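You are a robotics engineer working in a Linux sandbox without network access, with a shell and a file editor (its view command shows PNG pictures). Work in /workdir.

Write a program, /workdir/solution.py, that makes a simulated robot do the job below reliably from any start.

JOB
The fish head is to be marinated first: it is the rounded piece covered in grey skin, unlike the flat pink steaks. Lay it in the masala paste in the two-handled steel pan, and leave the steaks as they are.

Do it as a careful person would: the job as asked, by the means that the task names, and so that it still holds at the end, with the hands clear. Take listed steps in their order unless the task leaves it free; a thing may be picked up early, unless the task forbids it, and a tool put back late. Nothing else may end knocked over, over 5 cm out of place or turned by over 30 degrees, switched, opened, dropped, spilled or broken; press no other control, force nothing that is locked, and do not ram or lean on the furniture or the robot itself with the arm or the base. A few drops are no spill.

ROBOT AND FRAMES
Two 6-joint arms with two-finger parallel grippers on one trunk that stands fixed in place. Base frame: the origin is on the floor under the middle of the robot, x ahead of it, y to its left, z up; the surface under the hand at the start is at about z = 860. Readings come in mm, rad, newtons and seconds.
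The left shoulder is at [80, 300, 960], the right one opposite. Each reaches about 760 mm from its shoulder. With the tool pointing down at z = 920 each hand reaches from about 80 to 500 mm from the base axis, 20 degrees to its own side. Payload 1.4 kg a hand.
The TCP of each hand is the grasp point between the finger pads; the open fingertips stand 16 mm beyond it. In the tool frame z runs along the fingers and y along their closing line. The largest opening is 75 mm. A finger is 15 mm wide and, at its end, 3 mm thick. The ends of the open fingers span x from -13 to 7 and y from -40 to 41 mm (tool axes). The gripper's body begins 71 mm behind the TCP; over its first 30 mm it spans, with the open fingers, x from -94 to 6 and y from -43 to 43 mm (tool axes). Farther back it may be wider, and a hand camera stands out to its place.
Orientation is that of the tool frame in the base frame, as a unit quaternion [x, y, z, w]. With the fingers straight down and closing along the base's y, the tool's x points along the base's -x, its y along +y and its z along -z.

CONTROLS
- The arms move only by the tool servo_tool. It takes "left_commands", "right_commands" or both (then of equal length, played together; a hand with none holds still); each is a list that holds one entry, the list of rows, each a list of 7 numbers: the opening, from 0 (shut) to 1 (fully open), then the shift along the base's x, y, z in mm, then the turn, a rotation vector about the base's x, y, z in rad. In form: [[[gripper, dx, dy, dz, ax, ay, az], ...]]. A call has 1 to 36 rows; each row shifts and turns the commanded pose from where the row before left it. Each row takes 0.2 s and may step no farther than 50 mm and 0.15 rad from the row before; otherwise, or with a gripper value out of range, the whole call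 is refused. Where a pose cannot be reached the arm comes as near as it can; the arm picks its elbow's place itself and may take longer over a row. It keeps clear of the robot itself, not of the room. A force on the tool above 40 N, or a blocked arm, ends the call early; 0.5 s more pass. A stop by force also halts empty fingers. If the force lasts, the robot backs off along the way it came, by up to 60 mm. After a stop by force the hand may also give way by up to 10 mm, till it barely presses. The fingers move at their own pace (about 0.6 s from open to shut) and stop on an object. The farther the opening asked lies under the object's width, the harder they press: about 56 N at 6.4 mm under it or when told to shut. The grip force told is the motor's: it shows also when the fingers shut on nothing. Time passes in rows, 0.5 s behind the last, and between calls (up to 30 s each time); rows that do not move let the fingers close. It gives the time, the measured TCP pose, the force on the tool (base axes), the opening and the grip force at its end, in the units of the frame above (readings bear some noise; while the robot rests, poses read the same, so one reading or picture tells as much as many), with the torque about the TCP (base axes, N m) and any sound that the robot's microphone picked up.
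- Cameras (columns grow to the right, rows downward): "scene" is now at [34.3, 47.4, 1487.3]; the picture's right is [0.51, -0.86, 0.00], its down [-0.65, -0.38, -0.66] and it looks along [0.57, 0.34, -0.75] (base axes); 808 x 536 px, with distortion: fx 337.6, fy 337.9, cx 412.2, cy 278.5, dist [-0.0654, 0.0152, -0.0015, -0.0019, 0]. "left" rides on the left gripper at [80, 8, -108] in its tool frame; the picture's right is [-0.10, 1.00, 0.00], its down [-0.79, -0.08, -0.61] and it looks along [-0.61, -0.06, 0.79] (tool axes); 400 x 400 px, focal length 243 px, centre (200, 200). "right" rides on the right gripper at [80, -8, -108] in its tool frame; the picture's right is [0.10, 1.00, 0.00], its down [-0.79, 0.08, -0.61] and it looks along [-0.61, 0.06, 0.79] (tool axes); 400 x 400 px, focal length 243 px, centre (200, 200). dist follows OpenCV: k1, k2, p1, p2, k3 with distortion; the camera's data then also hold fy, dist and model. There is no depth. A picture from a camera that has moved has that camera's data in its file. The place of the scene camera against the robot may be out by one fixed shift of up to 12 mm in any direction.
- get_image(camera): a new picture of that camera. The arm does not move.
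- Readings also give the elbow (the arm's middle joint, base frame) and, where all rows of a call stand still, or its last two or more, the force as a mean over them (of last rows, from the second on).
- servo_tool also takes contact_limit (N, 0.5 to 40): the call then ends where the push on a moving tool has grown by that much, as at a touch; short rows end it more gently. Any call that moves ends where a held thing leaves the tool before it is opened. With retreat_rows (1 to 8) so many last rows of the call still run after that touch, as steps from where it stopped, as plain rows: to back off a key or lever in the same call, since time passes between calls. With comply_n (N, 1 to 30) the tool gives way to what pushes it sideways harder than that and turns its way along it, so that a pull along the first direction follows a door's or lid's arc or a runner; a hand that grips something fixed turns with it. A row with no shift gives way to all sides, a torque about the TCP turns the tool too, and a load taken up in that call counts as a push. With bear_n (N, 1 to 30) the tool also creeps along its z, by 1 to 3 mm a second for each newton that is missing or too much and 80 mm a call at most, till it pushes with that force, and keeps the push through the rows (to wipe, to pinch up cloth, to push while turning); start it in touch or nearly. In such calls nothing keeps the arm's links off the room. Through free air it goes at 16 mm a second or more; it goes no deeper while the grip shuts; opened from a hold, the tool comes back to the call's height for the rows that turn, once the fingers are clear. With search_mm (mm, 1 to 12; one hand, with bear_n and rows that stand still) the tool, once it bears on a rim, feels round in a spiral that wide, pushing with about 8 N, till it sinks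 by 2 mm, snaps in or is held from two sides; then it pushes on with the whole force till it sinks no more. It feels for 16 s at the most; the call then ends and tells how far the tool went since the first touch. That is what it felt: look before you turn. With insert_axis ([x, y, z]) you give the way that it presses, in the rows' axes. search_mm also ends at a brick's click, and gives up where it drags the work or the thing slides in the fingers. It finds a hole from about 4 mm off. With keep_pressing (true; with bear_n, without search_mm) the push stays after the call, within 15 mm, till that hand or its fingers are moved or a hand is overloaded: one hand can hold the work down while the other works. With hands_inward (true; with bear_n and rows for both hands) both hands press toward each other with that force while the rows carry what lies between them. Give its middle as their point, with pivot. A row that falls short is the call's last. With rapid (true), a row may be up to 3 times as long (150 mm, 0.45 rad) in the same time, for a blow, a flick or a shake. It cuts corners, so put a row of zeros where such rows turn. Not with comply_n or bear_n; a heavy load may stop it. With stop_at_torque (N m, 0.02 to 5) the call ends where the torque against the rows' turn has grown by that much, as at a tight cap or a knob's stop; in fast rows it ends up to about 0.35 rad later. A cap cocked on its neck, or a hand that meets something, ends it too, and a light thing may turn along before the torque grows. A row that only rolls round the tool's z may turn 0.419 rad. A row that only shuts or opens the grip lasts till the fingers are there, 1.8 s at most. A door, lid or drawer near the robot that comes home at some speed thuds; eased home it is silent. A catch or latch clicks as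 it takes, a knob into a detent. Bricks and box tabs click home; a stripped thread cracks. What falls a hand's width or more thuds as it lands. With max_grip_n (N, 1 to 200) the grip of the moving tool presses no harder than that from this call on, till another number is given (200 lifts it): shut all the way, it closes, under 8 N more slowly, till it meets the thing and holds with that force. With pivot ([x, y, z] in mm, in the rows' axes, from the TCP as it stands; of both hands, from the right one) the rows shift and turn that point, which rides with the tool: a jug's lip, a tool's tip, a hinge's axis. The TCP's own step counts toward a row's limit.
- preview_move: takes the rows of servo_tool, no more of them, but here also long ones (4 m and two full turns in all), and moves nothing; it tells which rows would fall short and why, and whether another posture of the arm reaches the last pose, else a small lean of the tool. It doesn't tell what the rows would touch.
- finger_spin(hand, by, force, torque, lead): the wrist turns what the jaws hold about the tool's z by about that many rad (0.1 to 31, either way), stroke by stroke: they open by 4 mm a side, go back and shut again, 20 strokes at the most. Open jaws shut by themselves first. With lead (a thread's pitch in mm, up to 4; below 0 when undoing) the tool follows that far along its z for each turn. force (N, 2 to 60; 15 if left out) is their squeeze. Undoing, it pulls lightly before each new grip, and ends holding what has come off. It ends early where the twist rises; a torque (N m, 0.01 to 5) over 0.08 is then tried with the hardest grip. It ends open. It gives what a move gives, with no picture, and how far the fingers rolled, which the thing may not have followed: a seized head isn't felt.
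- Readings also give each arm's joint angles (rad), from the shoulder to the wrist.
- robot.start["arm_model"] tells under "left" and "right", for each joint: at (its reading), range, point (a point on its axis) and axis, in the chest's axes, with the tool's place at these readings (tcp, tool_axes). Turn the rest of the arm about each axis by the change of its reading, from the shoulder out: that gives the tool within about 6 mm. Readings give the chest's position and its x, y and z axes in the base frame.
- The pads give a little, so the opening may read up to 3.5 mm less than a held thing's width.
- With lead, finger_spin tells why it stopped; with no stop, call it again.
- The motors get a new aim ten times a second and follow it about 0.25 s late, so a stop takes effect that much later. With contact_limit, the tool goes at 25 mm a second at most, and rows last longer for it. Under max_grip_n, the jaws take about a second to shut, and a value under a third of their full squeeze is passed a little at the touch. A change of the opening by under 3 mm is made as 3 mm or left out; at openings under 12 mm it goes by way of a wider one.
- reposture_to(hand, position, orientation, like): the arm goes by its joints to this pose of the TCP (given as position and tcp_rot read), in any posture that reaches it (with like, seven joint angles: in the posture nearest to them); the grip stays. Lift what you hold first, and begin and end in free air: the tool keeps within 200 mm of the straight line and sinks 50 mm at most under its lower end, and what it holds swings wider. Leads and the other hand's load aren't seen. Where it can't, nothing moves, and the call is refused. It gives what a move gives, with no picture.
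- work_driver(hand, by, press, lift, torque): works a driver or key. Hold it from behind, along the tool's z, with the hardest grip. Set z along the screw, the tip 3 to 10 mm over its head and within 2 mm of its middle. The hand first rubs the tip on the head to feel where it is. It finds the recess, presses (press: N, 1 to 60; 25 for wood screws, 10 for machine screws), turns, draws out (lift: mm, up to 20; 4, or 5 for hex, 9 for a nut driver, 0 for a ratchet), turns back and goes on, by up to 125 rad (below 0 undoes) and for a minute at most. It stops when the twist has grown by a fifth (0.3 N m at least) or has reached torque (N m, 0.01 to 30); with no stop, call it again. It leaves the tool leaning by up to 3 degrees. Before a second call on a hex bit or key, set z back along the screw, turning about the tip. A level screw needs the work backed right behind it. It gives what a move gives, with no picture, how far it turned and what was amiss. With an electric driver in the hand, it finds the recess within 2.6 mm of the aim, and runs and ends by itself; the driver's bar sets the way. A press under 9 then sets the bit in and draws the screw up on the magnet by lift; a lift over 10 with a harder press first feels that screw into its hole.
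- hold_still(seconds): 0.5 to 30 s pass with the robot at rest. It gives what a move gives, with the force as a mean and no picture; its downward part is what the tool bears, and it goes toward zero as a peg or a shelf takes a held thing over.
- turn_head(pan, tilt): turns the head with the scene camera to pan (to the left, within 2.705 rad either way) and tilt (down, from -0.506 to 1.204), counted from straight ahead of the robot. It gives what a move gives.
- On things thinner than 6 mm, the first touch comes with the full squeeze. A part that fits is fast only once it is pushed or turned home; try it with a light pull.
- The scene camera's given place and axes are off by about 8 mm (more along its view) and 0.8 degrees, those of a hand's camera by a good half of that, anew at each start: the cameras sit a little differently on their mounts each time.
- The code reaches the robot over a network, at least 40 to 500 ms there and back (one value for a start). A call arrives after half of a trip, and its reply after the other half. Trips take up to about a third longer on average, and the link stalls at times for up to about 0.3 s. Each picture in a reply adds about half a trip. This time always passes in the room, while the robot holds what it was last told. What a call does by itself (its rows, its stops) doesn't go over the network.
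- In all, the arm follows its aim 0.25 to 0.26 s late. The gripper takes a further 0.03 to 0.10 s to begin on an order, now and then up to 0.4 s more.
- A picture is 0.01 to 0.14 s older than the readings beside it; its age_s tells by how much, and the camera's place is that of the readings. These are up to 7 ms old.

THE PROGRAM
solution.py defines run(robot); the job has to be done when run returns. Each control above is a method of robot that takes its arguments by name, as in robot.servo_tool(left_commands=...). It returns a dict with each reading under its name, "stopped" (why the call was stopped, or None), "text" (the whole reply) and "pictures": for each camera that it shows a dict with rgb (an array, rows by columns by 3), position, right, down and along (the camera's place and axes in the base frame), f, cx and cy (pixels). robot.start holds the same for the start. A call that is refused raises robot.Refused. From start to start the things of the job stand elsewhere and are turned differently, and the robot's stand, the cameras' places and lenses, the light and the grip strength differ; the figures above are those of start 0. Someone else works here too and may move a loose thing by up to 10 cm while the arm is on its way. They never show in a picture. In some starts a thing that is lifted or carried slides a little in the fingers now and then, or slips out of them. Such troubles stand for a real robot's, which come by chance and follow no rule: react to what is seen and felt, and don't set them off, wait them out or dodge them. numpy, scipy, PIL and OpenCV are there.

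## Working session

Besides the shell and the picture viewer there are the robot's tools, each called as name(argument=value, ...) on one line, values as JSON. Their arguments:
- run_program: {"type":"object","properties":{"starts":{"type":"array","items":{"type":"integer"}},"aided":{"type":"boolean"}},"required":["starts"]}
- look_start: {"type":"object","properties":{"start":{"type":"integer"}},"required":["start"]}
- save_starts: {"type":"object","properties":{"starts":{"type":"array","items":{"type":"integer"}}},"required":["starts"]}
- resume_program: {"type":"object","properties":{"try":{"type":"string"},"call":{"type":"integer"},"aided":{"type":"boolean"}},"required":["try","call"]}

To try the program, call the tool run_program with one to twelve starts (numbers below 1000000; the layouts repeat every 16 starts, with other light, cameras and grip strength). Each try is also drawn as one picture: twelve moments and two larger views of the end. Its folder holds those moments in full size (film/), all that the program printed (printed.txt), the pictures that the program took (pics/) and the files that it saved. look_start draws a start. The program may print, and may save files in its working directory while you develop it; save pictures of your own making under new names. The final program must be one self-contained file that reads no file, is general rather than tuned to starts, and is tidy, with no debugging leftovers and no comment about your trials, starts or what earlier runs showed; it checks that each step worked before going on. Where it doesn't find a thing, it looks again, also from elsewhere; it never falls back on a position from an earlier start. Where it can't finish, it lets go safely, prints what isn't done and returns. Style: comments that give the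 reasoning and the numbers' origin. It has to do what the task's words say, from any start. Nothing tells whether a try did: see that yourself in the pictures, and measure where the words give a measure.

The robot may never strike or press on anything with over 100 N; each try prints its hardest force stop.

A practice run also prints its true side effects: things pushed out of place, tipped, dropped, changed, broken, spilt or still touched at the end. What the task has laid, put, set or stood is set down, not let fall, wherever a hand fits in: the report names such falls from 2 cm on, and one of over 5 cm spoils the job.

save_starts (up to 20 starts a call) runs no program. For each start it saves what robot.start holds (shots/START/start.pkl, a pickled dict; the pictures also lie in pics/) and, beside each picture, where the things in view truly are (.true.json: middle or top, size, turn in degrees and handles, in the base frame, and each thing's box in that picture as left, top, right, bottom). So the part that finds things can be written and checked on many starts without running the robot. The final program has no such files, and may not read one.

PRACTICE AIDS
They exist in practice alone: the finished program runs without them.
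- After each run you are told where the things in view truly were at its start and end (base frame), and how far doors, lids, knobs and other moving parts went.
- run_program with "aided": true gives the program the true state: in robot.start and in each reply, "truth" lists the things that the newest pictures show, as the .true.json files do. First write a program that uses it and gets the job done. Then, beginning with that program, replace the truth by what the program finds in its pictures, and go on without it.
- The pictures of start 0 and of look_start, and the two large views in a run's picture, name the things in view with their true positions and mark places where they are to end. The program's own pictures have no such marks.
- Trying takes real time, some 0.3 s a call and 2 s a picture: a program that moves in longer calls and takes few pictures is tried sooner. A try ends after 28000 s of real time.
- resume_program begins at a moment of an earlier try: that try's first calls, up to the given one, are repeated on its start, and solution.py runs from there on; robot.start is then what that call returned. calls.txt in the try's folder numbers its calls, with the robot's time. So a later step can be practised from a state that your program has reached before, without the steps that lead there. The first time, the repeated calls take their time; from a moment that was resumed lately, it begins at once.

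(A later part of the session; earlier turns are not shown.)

run_program(starts=[201,219,220,221,222,225], aided=true)

```text
start 201: the program ran to its end; ended at 163 s after 81 calls; force stops 0; side effects: none; picture: runs/021_start201/film.png
truly, at the start (base frame, mm): fish head middle [707.0, 55.0, 877.0]; kadai top [440.0, 8.0, 864.0], turned -175.0 degrees; mustard cup middle [652.0, -351.0, 885.0], turned -90.0 degrees; garam masala cup middle [635.0, -458.0, 885.0], turned -90.0 degrees; kadai pan middle [440.0, 8.0, 907.0], turned -175.0 degrees; round spice box middle [674.0, -409.0, 890.0], turned -90.0 degrees; coriander cup middle [713.0, -361.0, 885.0], turned -90.0 degrees; top counter unit drawer middle [521.0, 585.0, 736.0], slid to 0.0 (shut 0.0, open 475.0); black pepper cup middle [696.0, -467.0, 884.0], turned -90.0 degrees; turmeric cup middle [735.0, -419.0, 885.0], turned -90.0 degrees; semolina plate middle [715.0, 480.0, 873.0], turned -90.0 degrees; spice spoon middle [737.0, -431.0, 907.0], turned -110.0 degrees; bag of flour middle [511.0, 134.0, 568.0], turned -90.0 degrees; blue work mat middle [784.0, -133.0, 861.0], turned -90.0 degrees; second counter unit drawer middle [521.0, 585.0, 591.0], slid to 0.0 (shut 0.0, open 475.0); green leaf platter middle [822.0, 186.0, 874.0], turned -90.0 degrees
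truly, at the end (base frame, mm): fish head middle [422.0, 7.0, 878.0]; kadai top [423.0, 6.0, 864.0], turned -157.0 degrees; cumin cup middle [613.0, -399.0, 885.0], turned -90.0 degrees; kadai pan middle [423.0, 6.0, 907.0], turned -157.0 degrees; mustard cup middle [652.0, -351.0, 885.0], turned -90.0 degrees; garam masala cup middle [635.0, -458.0, 885.0], turned -90.0 degrees; chilli cup middle [674.0, -409.0, 885.0], turned -90.0 degrees; round spice box middle [674.0, -409.0, 890.0], turned -90.0 degrees; coriander cup middle [713.0, -361.0, 885.0], turned -90.0 degrees; top counter unit drawer middle [521.0, 585.0, 736.0], slid to 0.0 (shut 0.0, open 475.0); black pepper cup middle [696.0, -467.0, 884.0], turned -90.0 degrees
truly, parts that move: top counter unit drawer slides from 0 (shut) to 475 (open) mm: 0 at the start, 0 to 0 on the way, 0 at the end; second counter unit drawer slides from 0 (shut) to 475 (open) mm: 0 at the start, 0 to 0 on the way, 0 at the end; left stove knob turns from 0 (shut) to 170 (open) degrees: 0 at the start, 0 to 0 on the way, 0 at the end; right stove knob turns from 0 (shut) to 170 (open) degrees: 0 at the start, 0 to 0 on the way, 0 at the end; left counter cupboard door turns from 0 (shut) to 108 (open) degrees: 0 at the start, 0 to 0 on the way, 0 at the end
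Looking again: dropped on purpose.
Looking again: the pan is no longer where it stood.
Done: the fish head lies in the paste.

start 219: the program ran to its end; ended at 184 s after 108 calls; force stops 0; side effects: none; picture: runs/021_start219/film.png
truly, at the start (base frame, mm): fish head middle [707.0, 55.0, 877.0]; kadai top [394.0, -107.0, 864.0], turned 162.0 degrees; kadai pan middle [394.0, -107.0, 907.0], turned 162.0 degrees; mustard cup middle [652.0, -351.0, 885.0], turned -90.0 degrees; garam masala cup middle [635.0, -458.0, 885.0], turned -90.0 degrees; round spice box middle [674.0, -409.0, 890.0], turned -90.0 degrees; coriander cup middle [713.0, -361.0, 885.0], turned -90.0 degrees; black pepper cup middle [696.0, -467.0, 884.0], turned -90.0 degrees; top counter unit drawer middle [521.0, 585.0, 736.0], slid to 0.0 (shut 0.0, open 475.0); turmeric cup middle [735.0, -419.0, 885.0], turned -90.0 degrees; spice spoon middle [737.0, -431.0, 907.0], turned -110.0 degrees; semolina plate middle [715.0, 480.0, 873.0], turned -90.0 degrees; bag of flour middle [511.0, 134.0, 568.0], turned -90.0 degrees; spice box lid middle [626.0, -651.0, 874.0], turned -90.0 degrees; blue work mat middle [784.0, -133.0, 861.0], turned -90.0 degrees; second counter unit drawer middle [521.0, 585.0, 591.0], slid to 0.0 (shut 0.0, open 475.0)
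truly, at the end (base frame, mm): fish head middle [389.0, -109.0, 880.0]; kadai top [394.0, -107.0, 864.0], turned 162.0 degrees; kadai pan middle [394.0, -107.0, 907.0], turned 162.0 degrees; cumin cup middle [613.0, -399.0, 885.0], turned -90.0 degrees; mustard cup middle [652.0, -351.0, 885.0], turned -90.0 degrees; garam masala cup middle [635.0, -458.0, 885.0], turned -90.0 degrees; chilli cup middle [674.0, -409.0, 885.0], turned -90.0 degrees; round spice box middle [674.0, -409.0, 890.0], turned -90.0 degrees; coriander cup middle [713.0, -361.0, 885.0], turned -90.0 degrees; top counter unit drawer middle [521.0, 585.0, 736.0], slid to 0.0 (shut 0.0, open 475.0); black pepper cup middle [696.0, -467.0, 884.0], turned -90.0 degrees
truly, parts that move: top counter unit drawer slides from 0 (shut) to 475 (open) mm: 0 at the start, 0 to 0 on the way, 0 at the end; second counter unit drawer slides from 0 (shut) to 475 (open) mm: 0 at the start, 0 to 0 on the way, 0 at the end; left stove knob turns from 0 (shut) to 170 (open) degrees: 0 at the start, 0 to 0 on the way, 0 at the end; left counter cupboard door turns from 0 (shut) to 108 (open) degrees: 0 at the start, 0 to 0 on the way, 0 at the end
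Looking again: dropped on purpose.
While drawing back: the left arm was stopped in row 4 (left hand): the held thing left the tool; the commanded pose is now the measured one
Looking again: the fish head has slipped out of the fingers.
Done: the fish head lies in the paste.

start 220: the program ran to its end; ended at 133 s after 78 calls; force stops 0; side effects: none; picture: runs/021_start220/film.png
truly, at the start (base frame, mm): fish head middle [707.0, 55.0, 877.0]; kadai top [423.0, -53.0, 864.0], turned 179.0 degrees; kadai pan middle [423.0, -53.0, 907.0], turned 179.0 degrees; garam masala cup middle [635.0, -458.0, 885.0], turned -90.0 degrees; chilli cup middle [674.0, -409.0, 885.0], turned -90.0 degrees; round spice box middle [674.0, -409.0, 890.0], turned -90.0 degrees; coriander cup middle [713.0, -361.0, 885.0], turned -90.0 degrees; black pepper cup middle [696.0, -467.0, 884.0], turned -90.0 degrees; top counter unit drawer middle [521.0, 585.0, 736.0], slid to 0.0 (shut 0.0, open 475.0); turmeric cup middle [735.0, -419.0, 885.0], turned -90.0 degrees; spice spoon middle [737.0, -431.0, 907.0], turned -110.0 degrees; semolina plate middle [715.0, 480.0, 873.0], turned -90.0 degrees; bag of flour middle [511.0, 134.0, 568.0], turned -90.0 degrees; spice box lid middle [626.0, -651.0, 874.0], turned -90.0 degrees; blue work mat middle [784.0, -133.0, 861.0], turned -90.0 degrees; second counter unit drawer middle [521.0, 585.0, 591.0], slid to 0.0 (shut 0.0, open 475.0)
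truly, at the end (base frame, mm): fish head middle [425.0, -53.0, 878.0]; kadai top [423.0, -53.0, 864.0], turned 179.0 degrees; kadai pan middle [423.0, -53.0, 907.0], turned 179.0 degrees; cumin cup middle [613.0, -399.0, 885.0], turned -90.0 degrees; mustard cup middle [652.0, -351.0, 885.0], turned -90.0 degrees; garam masala cup middle [635.0, -458.0, 885.0], turned -90.0 degrees; chilli cup middle [674.0, -409.0, 885.0], turned -90.0 degrees; round spice box middle [674.0, -409.0, 890.0], turned -90.0 degrees; coriander cup middle [713.0, -361.0, 885.0], turned -90.0 degrees; top counter unit drawer middle [521.0, 585.0, 736.0], slid to 0.0 (shut 0.0, open 475.0); black pepper cup middle [696.0, -467.0, 884.0], turned -90.0 degrees
truly, parts that move: top counter unit drawer slides from 0 (shut) to 475 (open) mm: 0 at the start, 0 to 0 on the way, 0 at the end; second counter unit drawer slides from 0 (shut) to 475 (open) mm: 0 at the start, 0 to 0 on the way, 0 at the end; left stove knob turns from 0 (shut) to 170 (open) degrees: 0 at the start, 0 to 0 on the way, 0 at the end
Looking again: dropped on purpose.
Done: the fish head lies in the paste.

start 221: the program ran to its end; ended at 228 s after 106 calls; force stops 0; side effects: none; picture: runs/021_start221/film.png
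truly, at the start (base frame, mm): fish head middle [757.0, 105.0, 877.0]; kadai top [452.0, 64.0, 864.0], turned 22.0 degrees; kadai pan middle [452.0, 64.0, 907.0], turned 22.0 degrees; cumin cup middle [663.0, -349.0, 885.0], turned -90.0 degrees; mustard cup middle [702.0, -301.0, 885.0], turned -90.0 degrees; chilli cup middle [724.0, -359.0, 885.0], turned -90.0 degrees; round spice box middle [724.0, -359.0, 890.0], turned -90.0 degrees; coriander cup middle [763.0, -311.0, 885.0], turned -90.0 degrees; black pepper cup middle [746.0, -417.0, 884.0], turned -90.0 degrees; bag of flour middle [561.0, 184.0, 568.0], turned -90.0 degrees; turmeric cup middle [785.0, -369.0, 885.0], turned -90.0 degrees; spice spoon middle [787.0, -381.0, 907.0], turned -110.0 degrees; top counter unit drawer middle [571.0, 635.0, 736.0], slid to 0.0 (shut 0.0, open 475.0); spice box lid middle [676.0, -601.0, 874.0], turned -90.0 degrees; semolina plate middle [765.0, 530.0, 873.0], turned -90.0 degrees
truly, at the end (base frame, mm): fish head middle [561.0, 138.0, 874.0]; kadai top [452.0, 64.0, 864.0], turned 22.0 degrees; kadai pan middle [452.0, 64.0, 907.0], turned 22.0 degrees; cumin cup middle [663.0, -349.0, 885.0], turned -90.0 degrees; garam masala cup middle [685.0, -408.0, 885.0], turned -90.0 degrees; mustard cup middle [702.0, -301.0, 885.0], turned -90.0 degrees; chilli cup middle [724.0, -359.0, 885.0], turned -90.0 degrees
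truly, parts that move: top counter unit drawer slides from 0 (shut) to 475 (open) mm: 0 at the start, 0 to 0 on the way, 0 at the end; left stove knob turns from 0 (shut) to 170 (open) degrees: 0 at the start, 0 to 0 on the way, 0 at the end; right stove knob turns from 0 (shut) to 170 (open) degrees: 0 at the start, 0 to 0 on the way, 0 at the end
Looking again: the fish head lay too far off for a full grip and has been drawn nearer.
Looking again: dropped on purpose.
Looking again: the fish head is not to be seen.
Looking again: the fish head is not to be seen.
Not done: the fish head is not laid in the paste, as the fish head is not to be seen.

start 222: the program ran to its end; ended at 163 s after 86 calls; force stops 0; side effects: none; picture: runs/021_start222/film.png
truly, at the start (base frame, mm): fish head middle [707.0, 55.0, 877.0]; kadai top [448.0, 36.0, 864.0], turned 179.0 degrees; kadai pan middle [448.0, 36.0, 907.0], turned 179.0 degrees; cumin cup middle [613.0, -399.0, 885.0], turned -90.0 degrees; top counter unit drawer middle [521.0, 585.0, 736.0], slid to 0.0 (shut 0.0, open 475.0); mustard cup middle [652.0, -351.0, 885.0], turned -90.0 degrees; garam masala cup middle [635.0, -458.0, 885.0], turned -90.0 degrees; semolina plate middle [715.0, 480.0, 873.0], turned -90.0 degrees; chilli cup middle [674.0, -409.0, 885.0], turned -90.0 degrees; bag of flour middle [511.0, 134.0, 568.0], turned -90.0 degrees; round spice box middle [674.0, -409.0, 890.0], turned -90.0 degrees; coriander cup middle [713.0, -361.0, 885.0], turned -90.0 degrees; black pepper cup middle [696.0, -467.0, 884.0], turned -90.0 degrees; second counter unit drawer middle [521.0, 585.0, 591.0], slid to 0.0 (shut 0.0, open 475.0); green leaf platter middle [822.0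, 186.0, 874.0], turned -90.0 degrees; turmeric cup middle [735.0, -419.0, 885.0], turned -90.0 degrees
truly, at the end (base frame, mm): fish head middle [439.0, 44.0, 878.0]; kadai top [435.0, 45.0, 864.0], turned -163.0 degrees; kadai pan middle [435.0, 45.0, 907.0], turned -163.0 degrees; cumin cup middle [613.0, -399.0, 885.0], turned -90.0 degrees; mustard cup middle [652.0, -351.0, 885.0], turned -90.0 degrees; garam masala cup middle [635.0, -458.0, 885.0], turned -90.0 degrees; chilli cup middle [674.0, -409.0, 885.0], turned -90.0 degrees; round spice box middle [674.0, -409.0, 890.0], turned -90.0 degrees; top counter unit drawer middle [521.0, 585.0, 736.0], slid to 0.0 (shut 0.0, open 475.0); coriander cup middle [713.0, -361.0, 885.0], turned -90.0 degrees; black pepper cup middle [696.0, -467.0, 884.0], turned -90.0 degrees
truly, parts that move: top counter unit drawer slides from 0 (shut) to 475 (open) mm: 0 at the start, 0 to 0 on the way, 0 at the end; second counter unit drawer slides from 0 (shut) to 475 (open) mm: 0 at the start, 0 to 0 on the way, 0 at the end; left stove knob turns from 0 (shut) to 170 (open) degrees: 0 at the start, 0 to 0 on the way, 0 at the end
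Looking again: dropped on purpose.
Looking again: the pan is no longer where it stood.
Done: the fish head lies in the paste.

start 225: the program ran to its end; ended at 145 s after 80 calls; force stops 0; side effects: none; picture: runs/021_start225/film.png
truly, at the start (base frame, mm): fish head middle [707.0, -145.0, 877.0]; kadai top [384.0, -183.0, 864.0], turned 3.0 degrees; kadai pan middle [384.0, -183.0, 907.0], turned 3.0 degrees; top counter unit drawer middle [521.0, 385.0, 736.0], slid to 0.0 (shut 0.0, open 475.0); large fish steak middle [748.0, -203.0, 871.0]; blue work mat middle [784.0, -333.0, 861.0], turned -90.0 degrees; large fish steak middle [789.0, -275.0, 872.0]; steel chopping board middle [787.0, -200.0, 862.0], turned -90.0 degrees; semolina plate middle [715.0, 280.0, 873.0], turned -90.0 degrees; second counter unit drawer middle [521.0, 385.0, 591.0], slid to 0.0 (shut 0.0, open 475.0); medium fish steak middle [822.0, -220.0, 871.0]; scrap of fish skin middle [812.0, -186.0, 865.0]; small fish steak middle [806.0, -145.0, 873.0]; chilli cup middle [674.0, -609.0, 885.0], turned -90.0 degrees; round spice box middle [674.0, -609.0, 890.0], turned -90.0 degrees; teaspoon middle [690.0, 485.0, 867.0], turned -5.0 degrees
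truly, at the end (base frame, mm): fish head middle [384.0, -179.0, 878.0]; kadai top [384.0, -183.0, 864.0], turned 3.0 degrees; kadai pan middle [384.0, -183.0, 907.0], turned 3.0 degrees; top counter unit drawer middle [521.0, 385.0, 736.0], slid to 0.0 (shut 0.0, open 475.0); cumin cup middle [613.0, -599.0, 885.0], turned -90.0 degrees; mustard cup middle [652.0, -551.0, 885.0], turned -90.0 degrees; semolina plate middle [715.0, 280.0, 873.0], turned -90.0 degrees
truly, parts that move: top counter unit drawer slides from 0 (shut) to 475 (open) mm: 0 at the start, 0 to 0 on the way, 0 at the end; second counter unit drawer slides from 0 (shut) to 475 (open) mm: 0 at the start, 0 to 0 on the way, 0 at the end; left stove knob turns from 0 (shut) to 170 (open) degrees: 0 at the start, 0 to 0 on the way, 0 at the end; right stove knob turns from 0 (shut) to 170 (open) degrees: 0 at the start, 0 to 0 on the way, 0 at the end; left counter cupboard door turns from 0 (shut) to 108 (open) degrees: 0 at the start, 0 to 0 on the way, 0 at the end
Looking again: dropped on purpose.
Done: the fish head lies in the paste.
```

```bash
cd /workdir/dev; ls; cat build.py; wc -l src.py; sed -n 1,330p src.py
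```

```text
base.py
build.py
c.py
c2.py
cal.py
coll.py
crop.py
data.py
dbg.py
fit0.py
kin.py
l.py
m.py
mm.py
ov.py
ovf.py
ovp.py
reach.py
see.py
src.py
src_v1.py
src_v2.py
src_v3.py
sumr.py
t1.py
t10.py
t11.py
t12.py
t13.py
t14.py
t15.py
t16.py
t17.py
t18.py
t19.py
t2.py
t20.py
t21.py
t22.py
t23.py
t24.py
t25.py
t26.py
t27.py
t28.py
t29.py
t3.py
t30.py
t31.py
t32.py
t4.py
t5.py
t6.py
t7.py
t8.py
t9.py
v1.py
v2.py
vs.py
x_drop.py
x_hunt.py
x_side.py
z.py
import sys,re
s=open('/workdir/dev/src.py').read()
if len(sys.argv)>1 and sys.argv[1]=='rel':
    s=''.join(l.replace('#REL ','') for l in s.splitlines(True) if not l.rstrip().endswith('#DBG'))
else:
    s=s.replace('from dbg import D  #DBG',open('/workdir/dev/dbg.py').read()+'D.on=True')
    if len(sys.argv)>1: s+='\n'+open(sys.argv[1]).read()
open('/workdir/solution.py','w').write(s)
820 src.py
"""Lay the fish head in the masala paste in the two-handled pan."""
from collections import namedtuple
from copy import copy
from itertools import product

import cv2
import numpy as np
from scipy.optimize import minimize
from scipy.spatial import ConvexHull, cKDTree
from scipy.spatial.transform import Rotation
from dbg import D  #DBG

UP = np.array([0.0, 0.0, 1.0])
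COUNTER_Z = 860.0
HEAD_Z = COUNTER_Z + 17
HEAD_SECTIONS = np.array([[-22, 0.5, 0, 18.5, 17, 0.0], [-1, 2, 1, 26, 17, 0.3], [14, 3.5, 0, 21, 13.5, 0.3],
                          [34, 4, -4.5, 7, 5.5, 0.0], [43, 5.5, -10.5, 1.5, 1.5, 0.0]])
HEAD_BELLY = 14.0
RIM_RADIUS, RIM_HEIGHT = 103.5, 72.0
PASTE_RADIUS, PASTE_HEIGHT, FLOOR_HEIGHT = 50.0, 9.0, 4.0
FULL_GAP = 75.0
CAMERA = np.array([80.0, 0.0, -108.0])
FINGER_OUTLINE = np.array([[-43, 0, -30], [-12, 0, 16], [7, 0, 16], [3, 6, -10], [-2, 24, -40.0]])
GRIP_N = 6
DRAW = 28.0
CARRY_Z = COUNTER_Z + 160
ELBOW_LEAST, ELBOW_EASY = 0.58, 0.78
HEAD_SURE, HEAD_LIKELY, HEAD_NEAR, HEAD_SHADED = 0.78, 0.66, 0.55, 0.35
PAN_SEEN, PAN_THERE = 0.6, 0.42
GAZES = (0.0, 0.45, -0.45)
ATTEMPTS = 8

Pose = namedtuple("Pose", "position rotation")
Head = namedtuple("Head", "score centre spin")
Pan = namedtuple("Pan", "foot heading filled gaze seen_at")
Load = namedtuple("Load", "arm in_hand way_in gap")


    """A step has not worked, so the job goes on from a fresh look."""


# ---------------------------------------------------------------- geometry

def turn(rotvec):
    return Rotation.from_rotvec(rotvec).as_matrix()


def rotvec(matrix):
    return Rotation.from_matrix(matrix).as_rotvec()


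def unit(v):
    return v / np.linalg.norm(v, axis=-1, keepdims=True)


def level(azimuth):
    return np.stack([np.cos(azimuth), np.sin(azimuth), np.zeros_like(azimuth)], -1)


def ramp(x, zero, one):
    return np.clip((x - zero) / (one - zero), 0, 1)


def circle(radius, height, n):
    return radius * level(np.linspace(0, 2 * np.pi, n, endpoint=False)) + height * UP


def grid(half, step):
    """Level offsets that fill a square."""
    g = np.arange(-int(half / step), int(half / step) + 1) * float(step)
    return np.stack(np.meshgrid(g, g, 0.0), -1).reshape(-1, 3)


def attitude(azimuth, tilt, roll=0.0):
    """The tool's rotation with the fingers tilted from straight down toward an azimuth."""
    angles = np.stack(np.broadcast_arrays(azimuth, np.pi - np.radians(tilt), np.radians(roll)), -1)
    return Rotation.from_euler("ZYZ", angles).as_matrix()


def between(a, b, n):
    """n poses evenly spaced from a to b, without a itself."""
    part = np.arange(1, n + 1)[:, None] / n
    return Pose(a.position + part * (b.position - a.position), turn(part * rotvec(b.rotation @ a.rotation.T)) @ a.rotation)


def placed(pose, points):
    """Points of the tool frame in the base frame, for one pose or many."""
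    return pose.position[..., None, :] + points @ np.swapaxes(pose.rotation, -1, -2)


def resample(line, n):
    """n evenly spaced points on a line of pixels, and the line's normals there."""
    length = np.r_[0, np.cumsum(np.linalg.norm(np.diff(line, axis=0), axis=1))]
    at = np.linspace(0, length[-1], n + 1)
    ends = np.stack([np.interp(at, length, c) for c in line.T], -1)
    return (ends[1:] + ends[:-1]) / 2, unit(np.diff(ends, axis=0) + 1e-9)[:, ::-1] * [1, -1]


def maximise(score, start, steps):
    """The best score near start and where it is; steps give each variable's scale."""
    n = len(start)
    best = minimize(lambda x: -score(start + x * steps), np.zeros(n), method="Nelder-Mead",
                    options=dict(initial_simplex=np.vstack([np.zeros(n), np.eye(n)]), xatol=0.05, fatol=1e-4))
    return -best.fun, start + best.x * steps


# ---------------------------------------------------------------- seeing

def white_of(picture):
    """The colour of white: the mean of the brightest pixels that are not burnt out."""
    rgb = picture["rgb"].astype(np.float32)
    usable = rgb[rgb.max(2) < 250]
    return usable[usable.mean(1) >= np.percentile(usable.mean(1), 85)].mean(0)


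class View:
    """One picture with its camera, and maps of the colours that matter."""

    def __init__(self, picture, white=None, blur=1.0):
        self.position = np.array(picture["position"], float)
        self.axes = np.array([picture["right"], picture["down"], picture["along"]], float)
        self.focal = np.array([picture["f"], picture.get("fy", picture["f"])])
        self.middle = np.array([picture["cx"], picture["cy"]])
        self.dist = np.array(picture.get("dist", np.zeros(5)), float)
        rgb = picture["rgb"].astype(np.float32)
        self.size = np.array(rgb.shape[1::-1])
        image = cv2.GaussianBlur(rgb / (white_of(picture) if white is None else white), (0, 0), 0.8 * blur)
        log = np.log(image + 0.02)
        red, blue, light = log[..., 0] - log[..., 1], log[..., 2] - log[..., 1], image.mean(2)
        self.light, self.clear = light, np.ones_like(light)
        self.flesh = ramp(red, 0.08, 0.2) * ramp(blue, -0.25, -0.1) * ramp(light, 0.15, 0.3)
        self.skin = ramp(red, 0.12, 0.03) * ramp(red, -0.3, -0.2) * ramp(blue, -0.05, 0.03) * ramp(light, 0.25, 0.5)
        self.paste = ramp(red, 0.35, 0.55) * ramp(blue, -0.15, -0.35)
        self.green = ramp(red, -0.1, -0.2) * ramp(blue, -0.1, -0.25)
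        layers = np.dstack([light, 1.5 * (image[..., 0] - image[..., 1]), 1.5 * (image[..., 2] - image[..., 1])])
        gy, gx = np.gradient(blur * layers, axis=(0, 1)) / (cv2.GaussianBlur(light, (0, 0), 8 * blur) + 0.06)[..., None]
        self.slope = gx[..., 0].copy(), gy[..., 0].copy()
        self.tensor = (gx * gx).sum(2), (gx * gy).sum(2), (gy * gy).sum(2)

    def project(self, points):
        local = (points - self.position) @ self.axes.T
        x, y = np.moveaxis(np.clip(local[..., :2] / np.maximum(local[..., 2:], 1), -3, 3), -1, 0)
        k1, k2, p1, p2, k3 = self.dist
        r = x * x + y * y
        g = 1 + r * (k1 + r * (k2 + r * k3))
        bent = [x * g + 2 * p1 * x * y + p2 * (r + 2 * x * x), y * g + p1 * (r + 2 * y * y) + 2 * p2 * x * y]
        return np.stack(bent, -1) * self.focal + self.middle

    def turned(self, pivot, lean):
        """The same picture, with its camera turned about a point by a rotation vector."""
        view = copy(self)
        view.position, view.axes = pivot + turn(lean) @ (self.position - pivot), self.axes @ turn(lean).T
        return view

    def sight(self, pixel):
        xy = cv2.undistortPoints(((pixel - self.middle) / self.focal).reshape(1, 1, 2), np.eye(3), self.dist)
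        return unit(xy.ravel() @ self.axes[:2] + self.axes[2])

    def at_height(self, point, z):
        """Where the line of sight through a point has that height."""
        return self.position + (point - self.position) * (z - self.position[2]) / (point[2] - self.position[2])

    def shows(self, points):
        pixels = self.project(points)
        return np.all((pixels >= 0) & (pixels < self.size), -1)

    def hide(self, points):
        """Leave out the part of the picture that a thing with these outermost points covers."""
        cv2.fillConvexPoly(self.clear, cv2.convexHull(self.project(points).astype(np.int32)), 0)
        for layer in (self.skin, self.flesh, *self.tensor):
            layer *= self.clear

    @staticmethod
    def sample(layer, pixels):
        rows = pixels.astype(np.float32).reshape(-1, *pixels.shape[-2:])
        return cv2.remap(layer, rows, None, cv2.INTER_LINEAR).reshape(pixels.shape[:-1])

    def edge(self, pixels, normals):
        """How well each pixel lies on an edge with that normal: near 1 if sharp, 0 if flat or mottled."""
        xx, xy, yy = (self.sample(layer, pixels) for layer in self.tensor)
        nx, ny = normals[..., 0], normals[..., 1]
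        across = np.maximum(xx * nx * nx + 2 * xy * nx * ny + yy * ny * ny, 0)
        along = np.maximum(xx + yy - across, 0)
        return (np.sqrt(across) - np.sqrt(along)) / (np.sqrt(xx + yy) + 0.08)

    def brightening(self, pixels, normals):
        """Like edge, but only where it gets brighter along the normal."""
        gx, gy = (self.sample(layer, pixels) for layer in self.slope)
        return np.maximum(gx * normals[..., 0] + gy * normals[..., 1], 0) / (np.hypot(gx, gy) + 0.1)


def head_shape():
    """The head's sections as rings of points, and its skin as points with their areas along the normal."""
    x, y, z, width, height, skew = HEAD_SECTIONS.T[..., None]
    c, s = circle(1, 0, 16).T[:2]
    rings = np.stack([x - skew * width * c, y + width * c, np.maximum(z + height * s, -HEAD_BELLY)], -1)
    hull = ConvexHull(rings.reshape(-1, 3))
    corners, normals = hull.points[hull.simplices], hull.equations[:, :3]
    areas = np.linalg.norm(np.cross(corners[:, 1] - corners[:, 0], corners[:, 2] - corners[:, 0]), axis=1) / 2
    skin = normals[:, 0] > -0.99
    return rings, corners.mean(1)[skin], (normals * areas[:, None])[skin]


HEAD_RINGS, SKIN_POINTS, SKIN_AREAS = head_shape()
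CUT_POINTS = np.vstack([HEAD_RINGS[0, ::2] * [1, 0.35, 0.35], HEAD_RINGS[0, 1::2] * [1, 0.7, 0.7]])
CUT_AREA = np.pi * HEAD_SECTIONS[0, 3] * HEAD_SECTIONS[0, 4]
ALL_HEADINGS = turn(UP * np.radians(np.arange(0, 360, 30))[:, None])
OTHER_RESTS = Rotation.from_euler("YX", [[18, 188], [-90, 0]], degrees=True).as_matrix()


def head_outline(view, centre, spin):
    pixels = view.project(centre + HEAD_RINGS.reshape(-1, 3) @ spin.T)
    return cv2.convexHull(pixels.astype(np.float32))[:, 0]


def head_score(view, centre, spin, shifts=np.zeros((1, 2))):
    toward = unit(view.position - centre) @ spin
    middle, ring, skin, cut = (view.project(centre + p @ spin.T)
                               for p in (np.zeros(3), HEAD_RINGS[0], SKIN_POINTS, CUT_POINTS))
    shifts = shifts[:, None]
    hull = head_outline(view, centre, spin)
    outline, normals = resample(np.vstack([hull, hull[:1]]), 48)
    cut_rim, cut_normals = resample(np.vstack([ring, ring[:1]]), 24)
    share = 0.35 * ramp(-toward[0], 0.1, 0.5)
    edges = ((1 - share) * view.edge(outline + shifts, normals).mean(1)
             + share * view.edge(cut_rim + shifts, cut_normals).mean(1))
    areas = SKIN_AREAS @ toward
    skin, areas = skin[areas > 0] + shifts, areas[areas > 0]
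    grey = (view.sample(view.skin, skin) - view.sample(view.flesh, skin)) @ areas
    grey -= view.sample(view.skin, middle + 1.2 * (outline - middle) + shifts).mean(1) * areas.sum()
    cut_area = max(-toward[0], 0) * CUT_AREA
    pink = view.sample(view.flesh, cut + shifts).mean(1) * cut_area
    return edges + 0.5 * (grey + pink) / (areas.sum() + cut_area)


def fit_head(view, places, spins, slack=15.0):
    """The best fit of the head within about 20 mm of any of the places."""
    rough = []
    for place in places[view.shows(places)]:
        shifts = grid(21, 3.5)[:, :2] * view.focal / ((place - view.position) @ view.axes[2])
        scores = np.array([head_score(view, place, spin, shifts) for spin in spins])
        i, j = np.unravel_index(scores.argmax(), scores.shape)
        centre = view.position + np.linalg.norm(place - view.position) * view.sight(view.project(place) + shifts[j])
        rough.append(Head(scores[i, j], centre, spins[i]))
    fits = [Head(0.0, places[0], spins[0])]
    for _, centre, spin in sorted(rough, key=lambda head: -head.score)[:4]:
        sight = unit(centre - view.position)
        side = unit(np.cross(sight, UP))
        axes = np.array([side, np.cross(sight, side), sight])

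        def moved(x):
            return centre + x[:3] @ axes, turn(UP * x[3]) @ spin

        score, x = maximise(lambda x: head_score(view, *moved(x))[0] - 0.01 * (x[2] / slack) ** 2,
                            np.zeros(4), [1.5, 1.5, 0.4 * slack, 0.15])
        fits.append(Head(score, *moved(x)))
    return max(fits, key=lambda head: head.score)


def search_head(view, places):
    """The best fit of the head, however it is turned, at the greyest spots among the places."""
    inside, around = (view.sample(view.skin, view.project(places[:, None] + points)).mean(1)
                      for points in (grid(24, 6), circle(65, 0, 24)))
    places = places[np.argsort(0.7 * around - inside)[:40]]
    flat = fit_head(view, places, ALL_HEADINGS)
    if flat.score > HEAD_SURE:
        return flat
    tumbled = fit_head(view, places, np.vstack([ALL_HEADINGS @ rest for rest in OTHER_RESTS]))
    return tumbled if tumbled.score > flat.score + 0.05 else flat


def neighbours(view, head):
    """Where steaks and the platter lie around the head, as offsets from its centre."""
    outline = head_outline(view, head.centre, head.spin)
    found = [[500.0, 0.0]]
    for layer, height in ((view.flesh * ramp(view.light, 0.3, 0.45), 4), (view.green, 10)):
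        offsets = grid(90, 3)
        pixels = view.project(head.centre + offsets + height * UP)
        coloured = view.sample(cv2.medianBlur(layer, 5), pixels) > 0.6
        found += [offset[:2] for offset, pixel in zip(offsets[coloured], pixels[coloured])
                  if cv2.pointPolygonTest(outline, tuple(pixel), True) < -3]
    return np.array(found)


def handle_points(outward=0.0):
    """Both handles of a pan that stands at the origin with them along x."""
    a = np.linspace(-1.3, 1.3, 11)
    loop = np.stack([108 + (30 + outward) * np.cos(a), (29 + outward) * np.sin(a), RIM_HEIGHT + 3 + 15 * np.cos(a)], -1)
    return np.vstack([loop, loop * [-1, -1, 1]])


RIM_POINTS = circle(RIM_RADIUS, RIM_HEIGHT, 90)
PAN_HULL = np.vstack([circle(RIM_RADIUS + 3, RIM_HEIGHT, 36), circle(PASTE_RADIUS, 0, 36)])
PASTE_POINTS = np.vstack([circle(r * PASTE_RADIUS, PASTE_HEIGHT, 12) for r in (0.5, 0.75, 0.95)])


def pan_score(view, feet):
    feet = np.reshape(feet, (-1, 1, 3))
    rim = view.project(feet + RIM_POINTS)
    inward = unit(np.roll(rim, -1, 1) - np.roll(rim, 1, 1) + 1e-9)[..., ::-1] * [1, -1]
    paste = view.sample(view.paste, view.project(feet + PASTE_POINTS))
    return view.brightening(rim, inward).mean(1) + 0.2 * paste.mean(1)


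def fit_pan(view, around, reach, pivot=None):
    """The score, the foot and the camera's lean for the best fit of the pan within reach of a place."""
    feet = around + grid(reach, 8)
    paste = view.sample(view.paste, view.project(feet[:, None] + PASTE_POINTS)).mean(1)
    feet = feet[np.argsort(-paste)[:1000]]
    feet = np.vstack([feet + d * unit(feet - view.position) for d in range(-32, 33, 8)])

    def score(feet, lean):
        return pan_score(view if pivot is None else view.turned(pivot, [*lean, 0]), feet)

    rough = []
    for lean in grid(0 if pivot is None else 0.17, 0.08)[:, :2]:
        scores = score(feet, lean)
        rough += [(scores[i], np.r_[feet[i], lean]) for i in np.argsort(-scores)[:6]]
    fits = [maximise(lambda x: score(x[:3], x[3:])[0], start, np.array([2, 2, 4, 0.02, 0.02]))
            for _, start in sorted(rough, key=lambda fit: -fit[0])[:8]]
    best, x = max(fits, key=lambda fit: fit[0])
    D.p('lean', np.degrees(x[3:]))  #DBG
    return best, x[:3], np.r_[x[3:], 0]


def handle_heading(view, foot):
    """How the pan is turned: the handles are thin loops, brighter than what lies beside them."""
    headings = np.radians(np.arange(0, 180, 3))
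    poses = Pose(foot, turn(UP * headings[:, None]))
```

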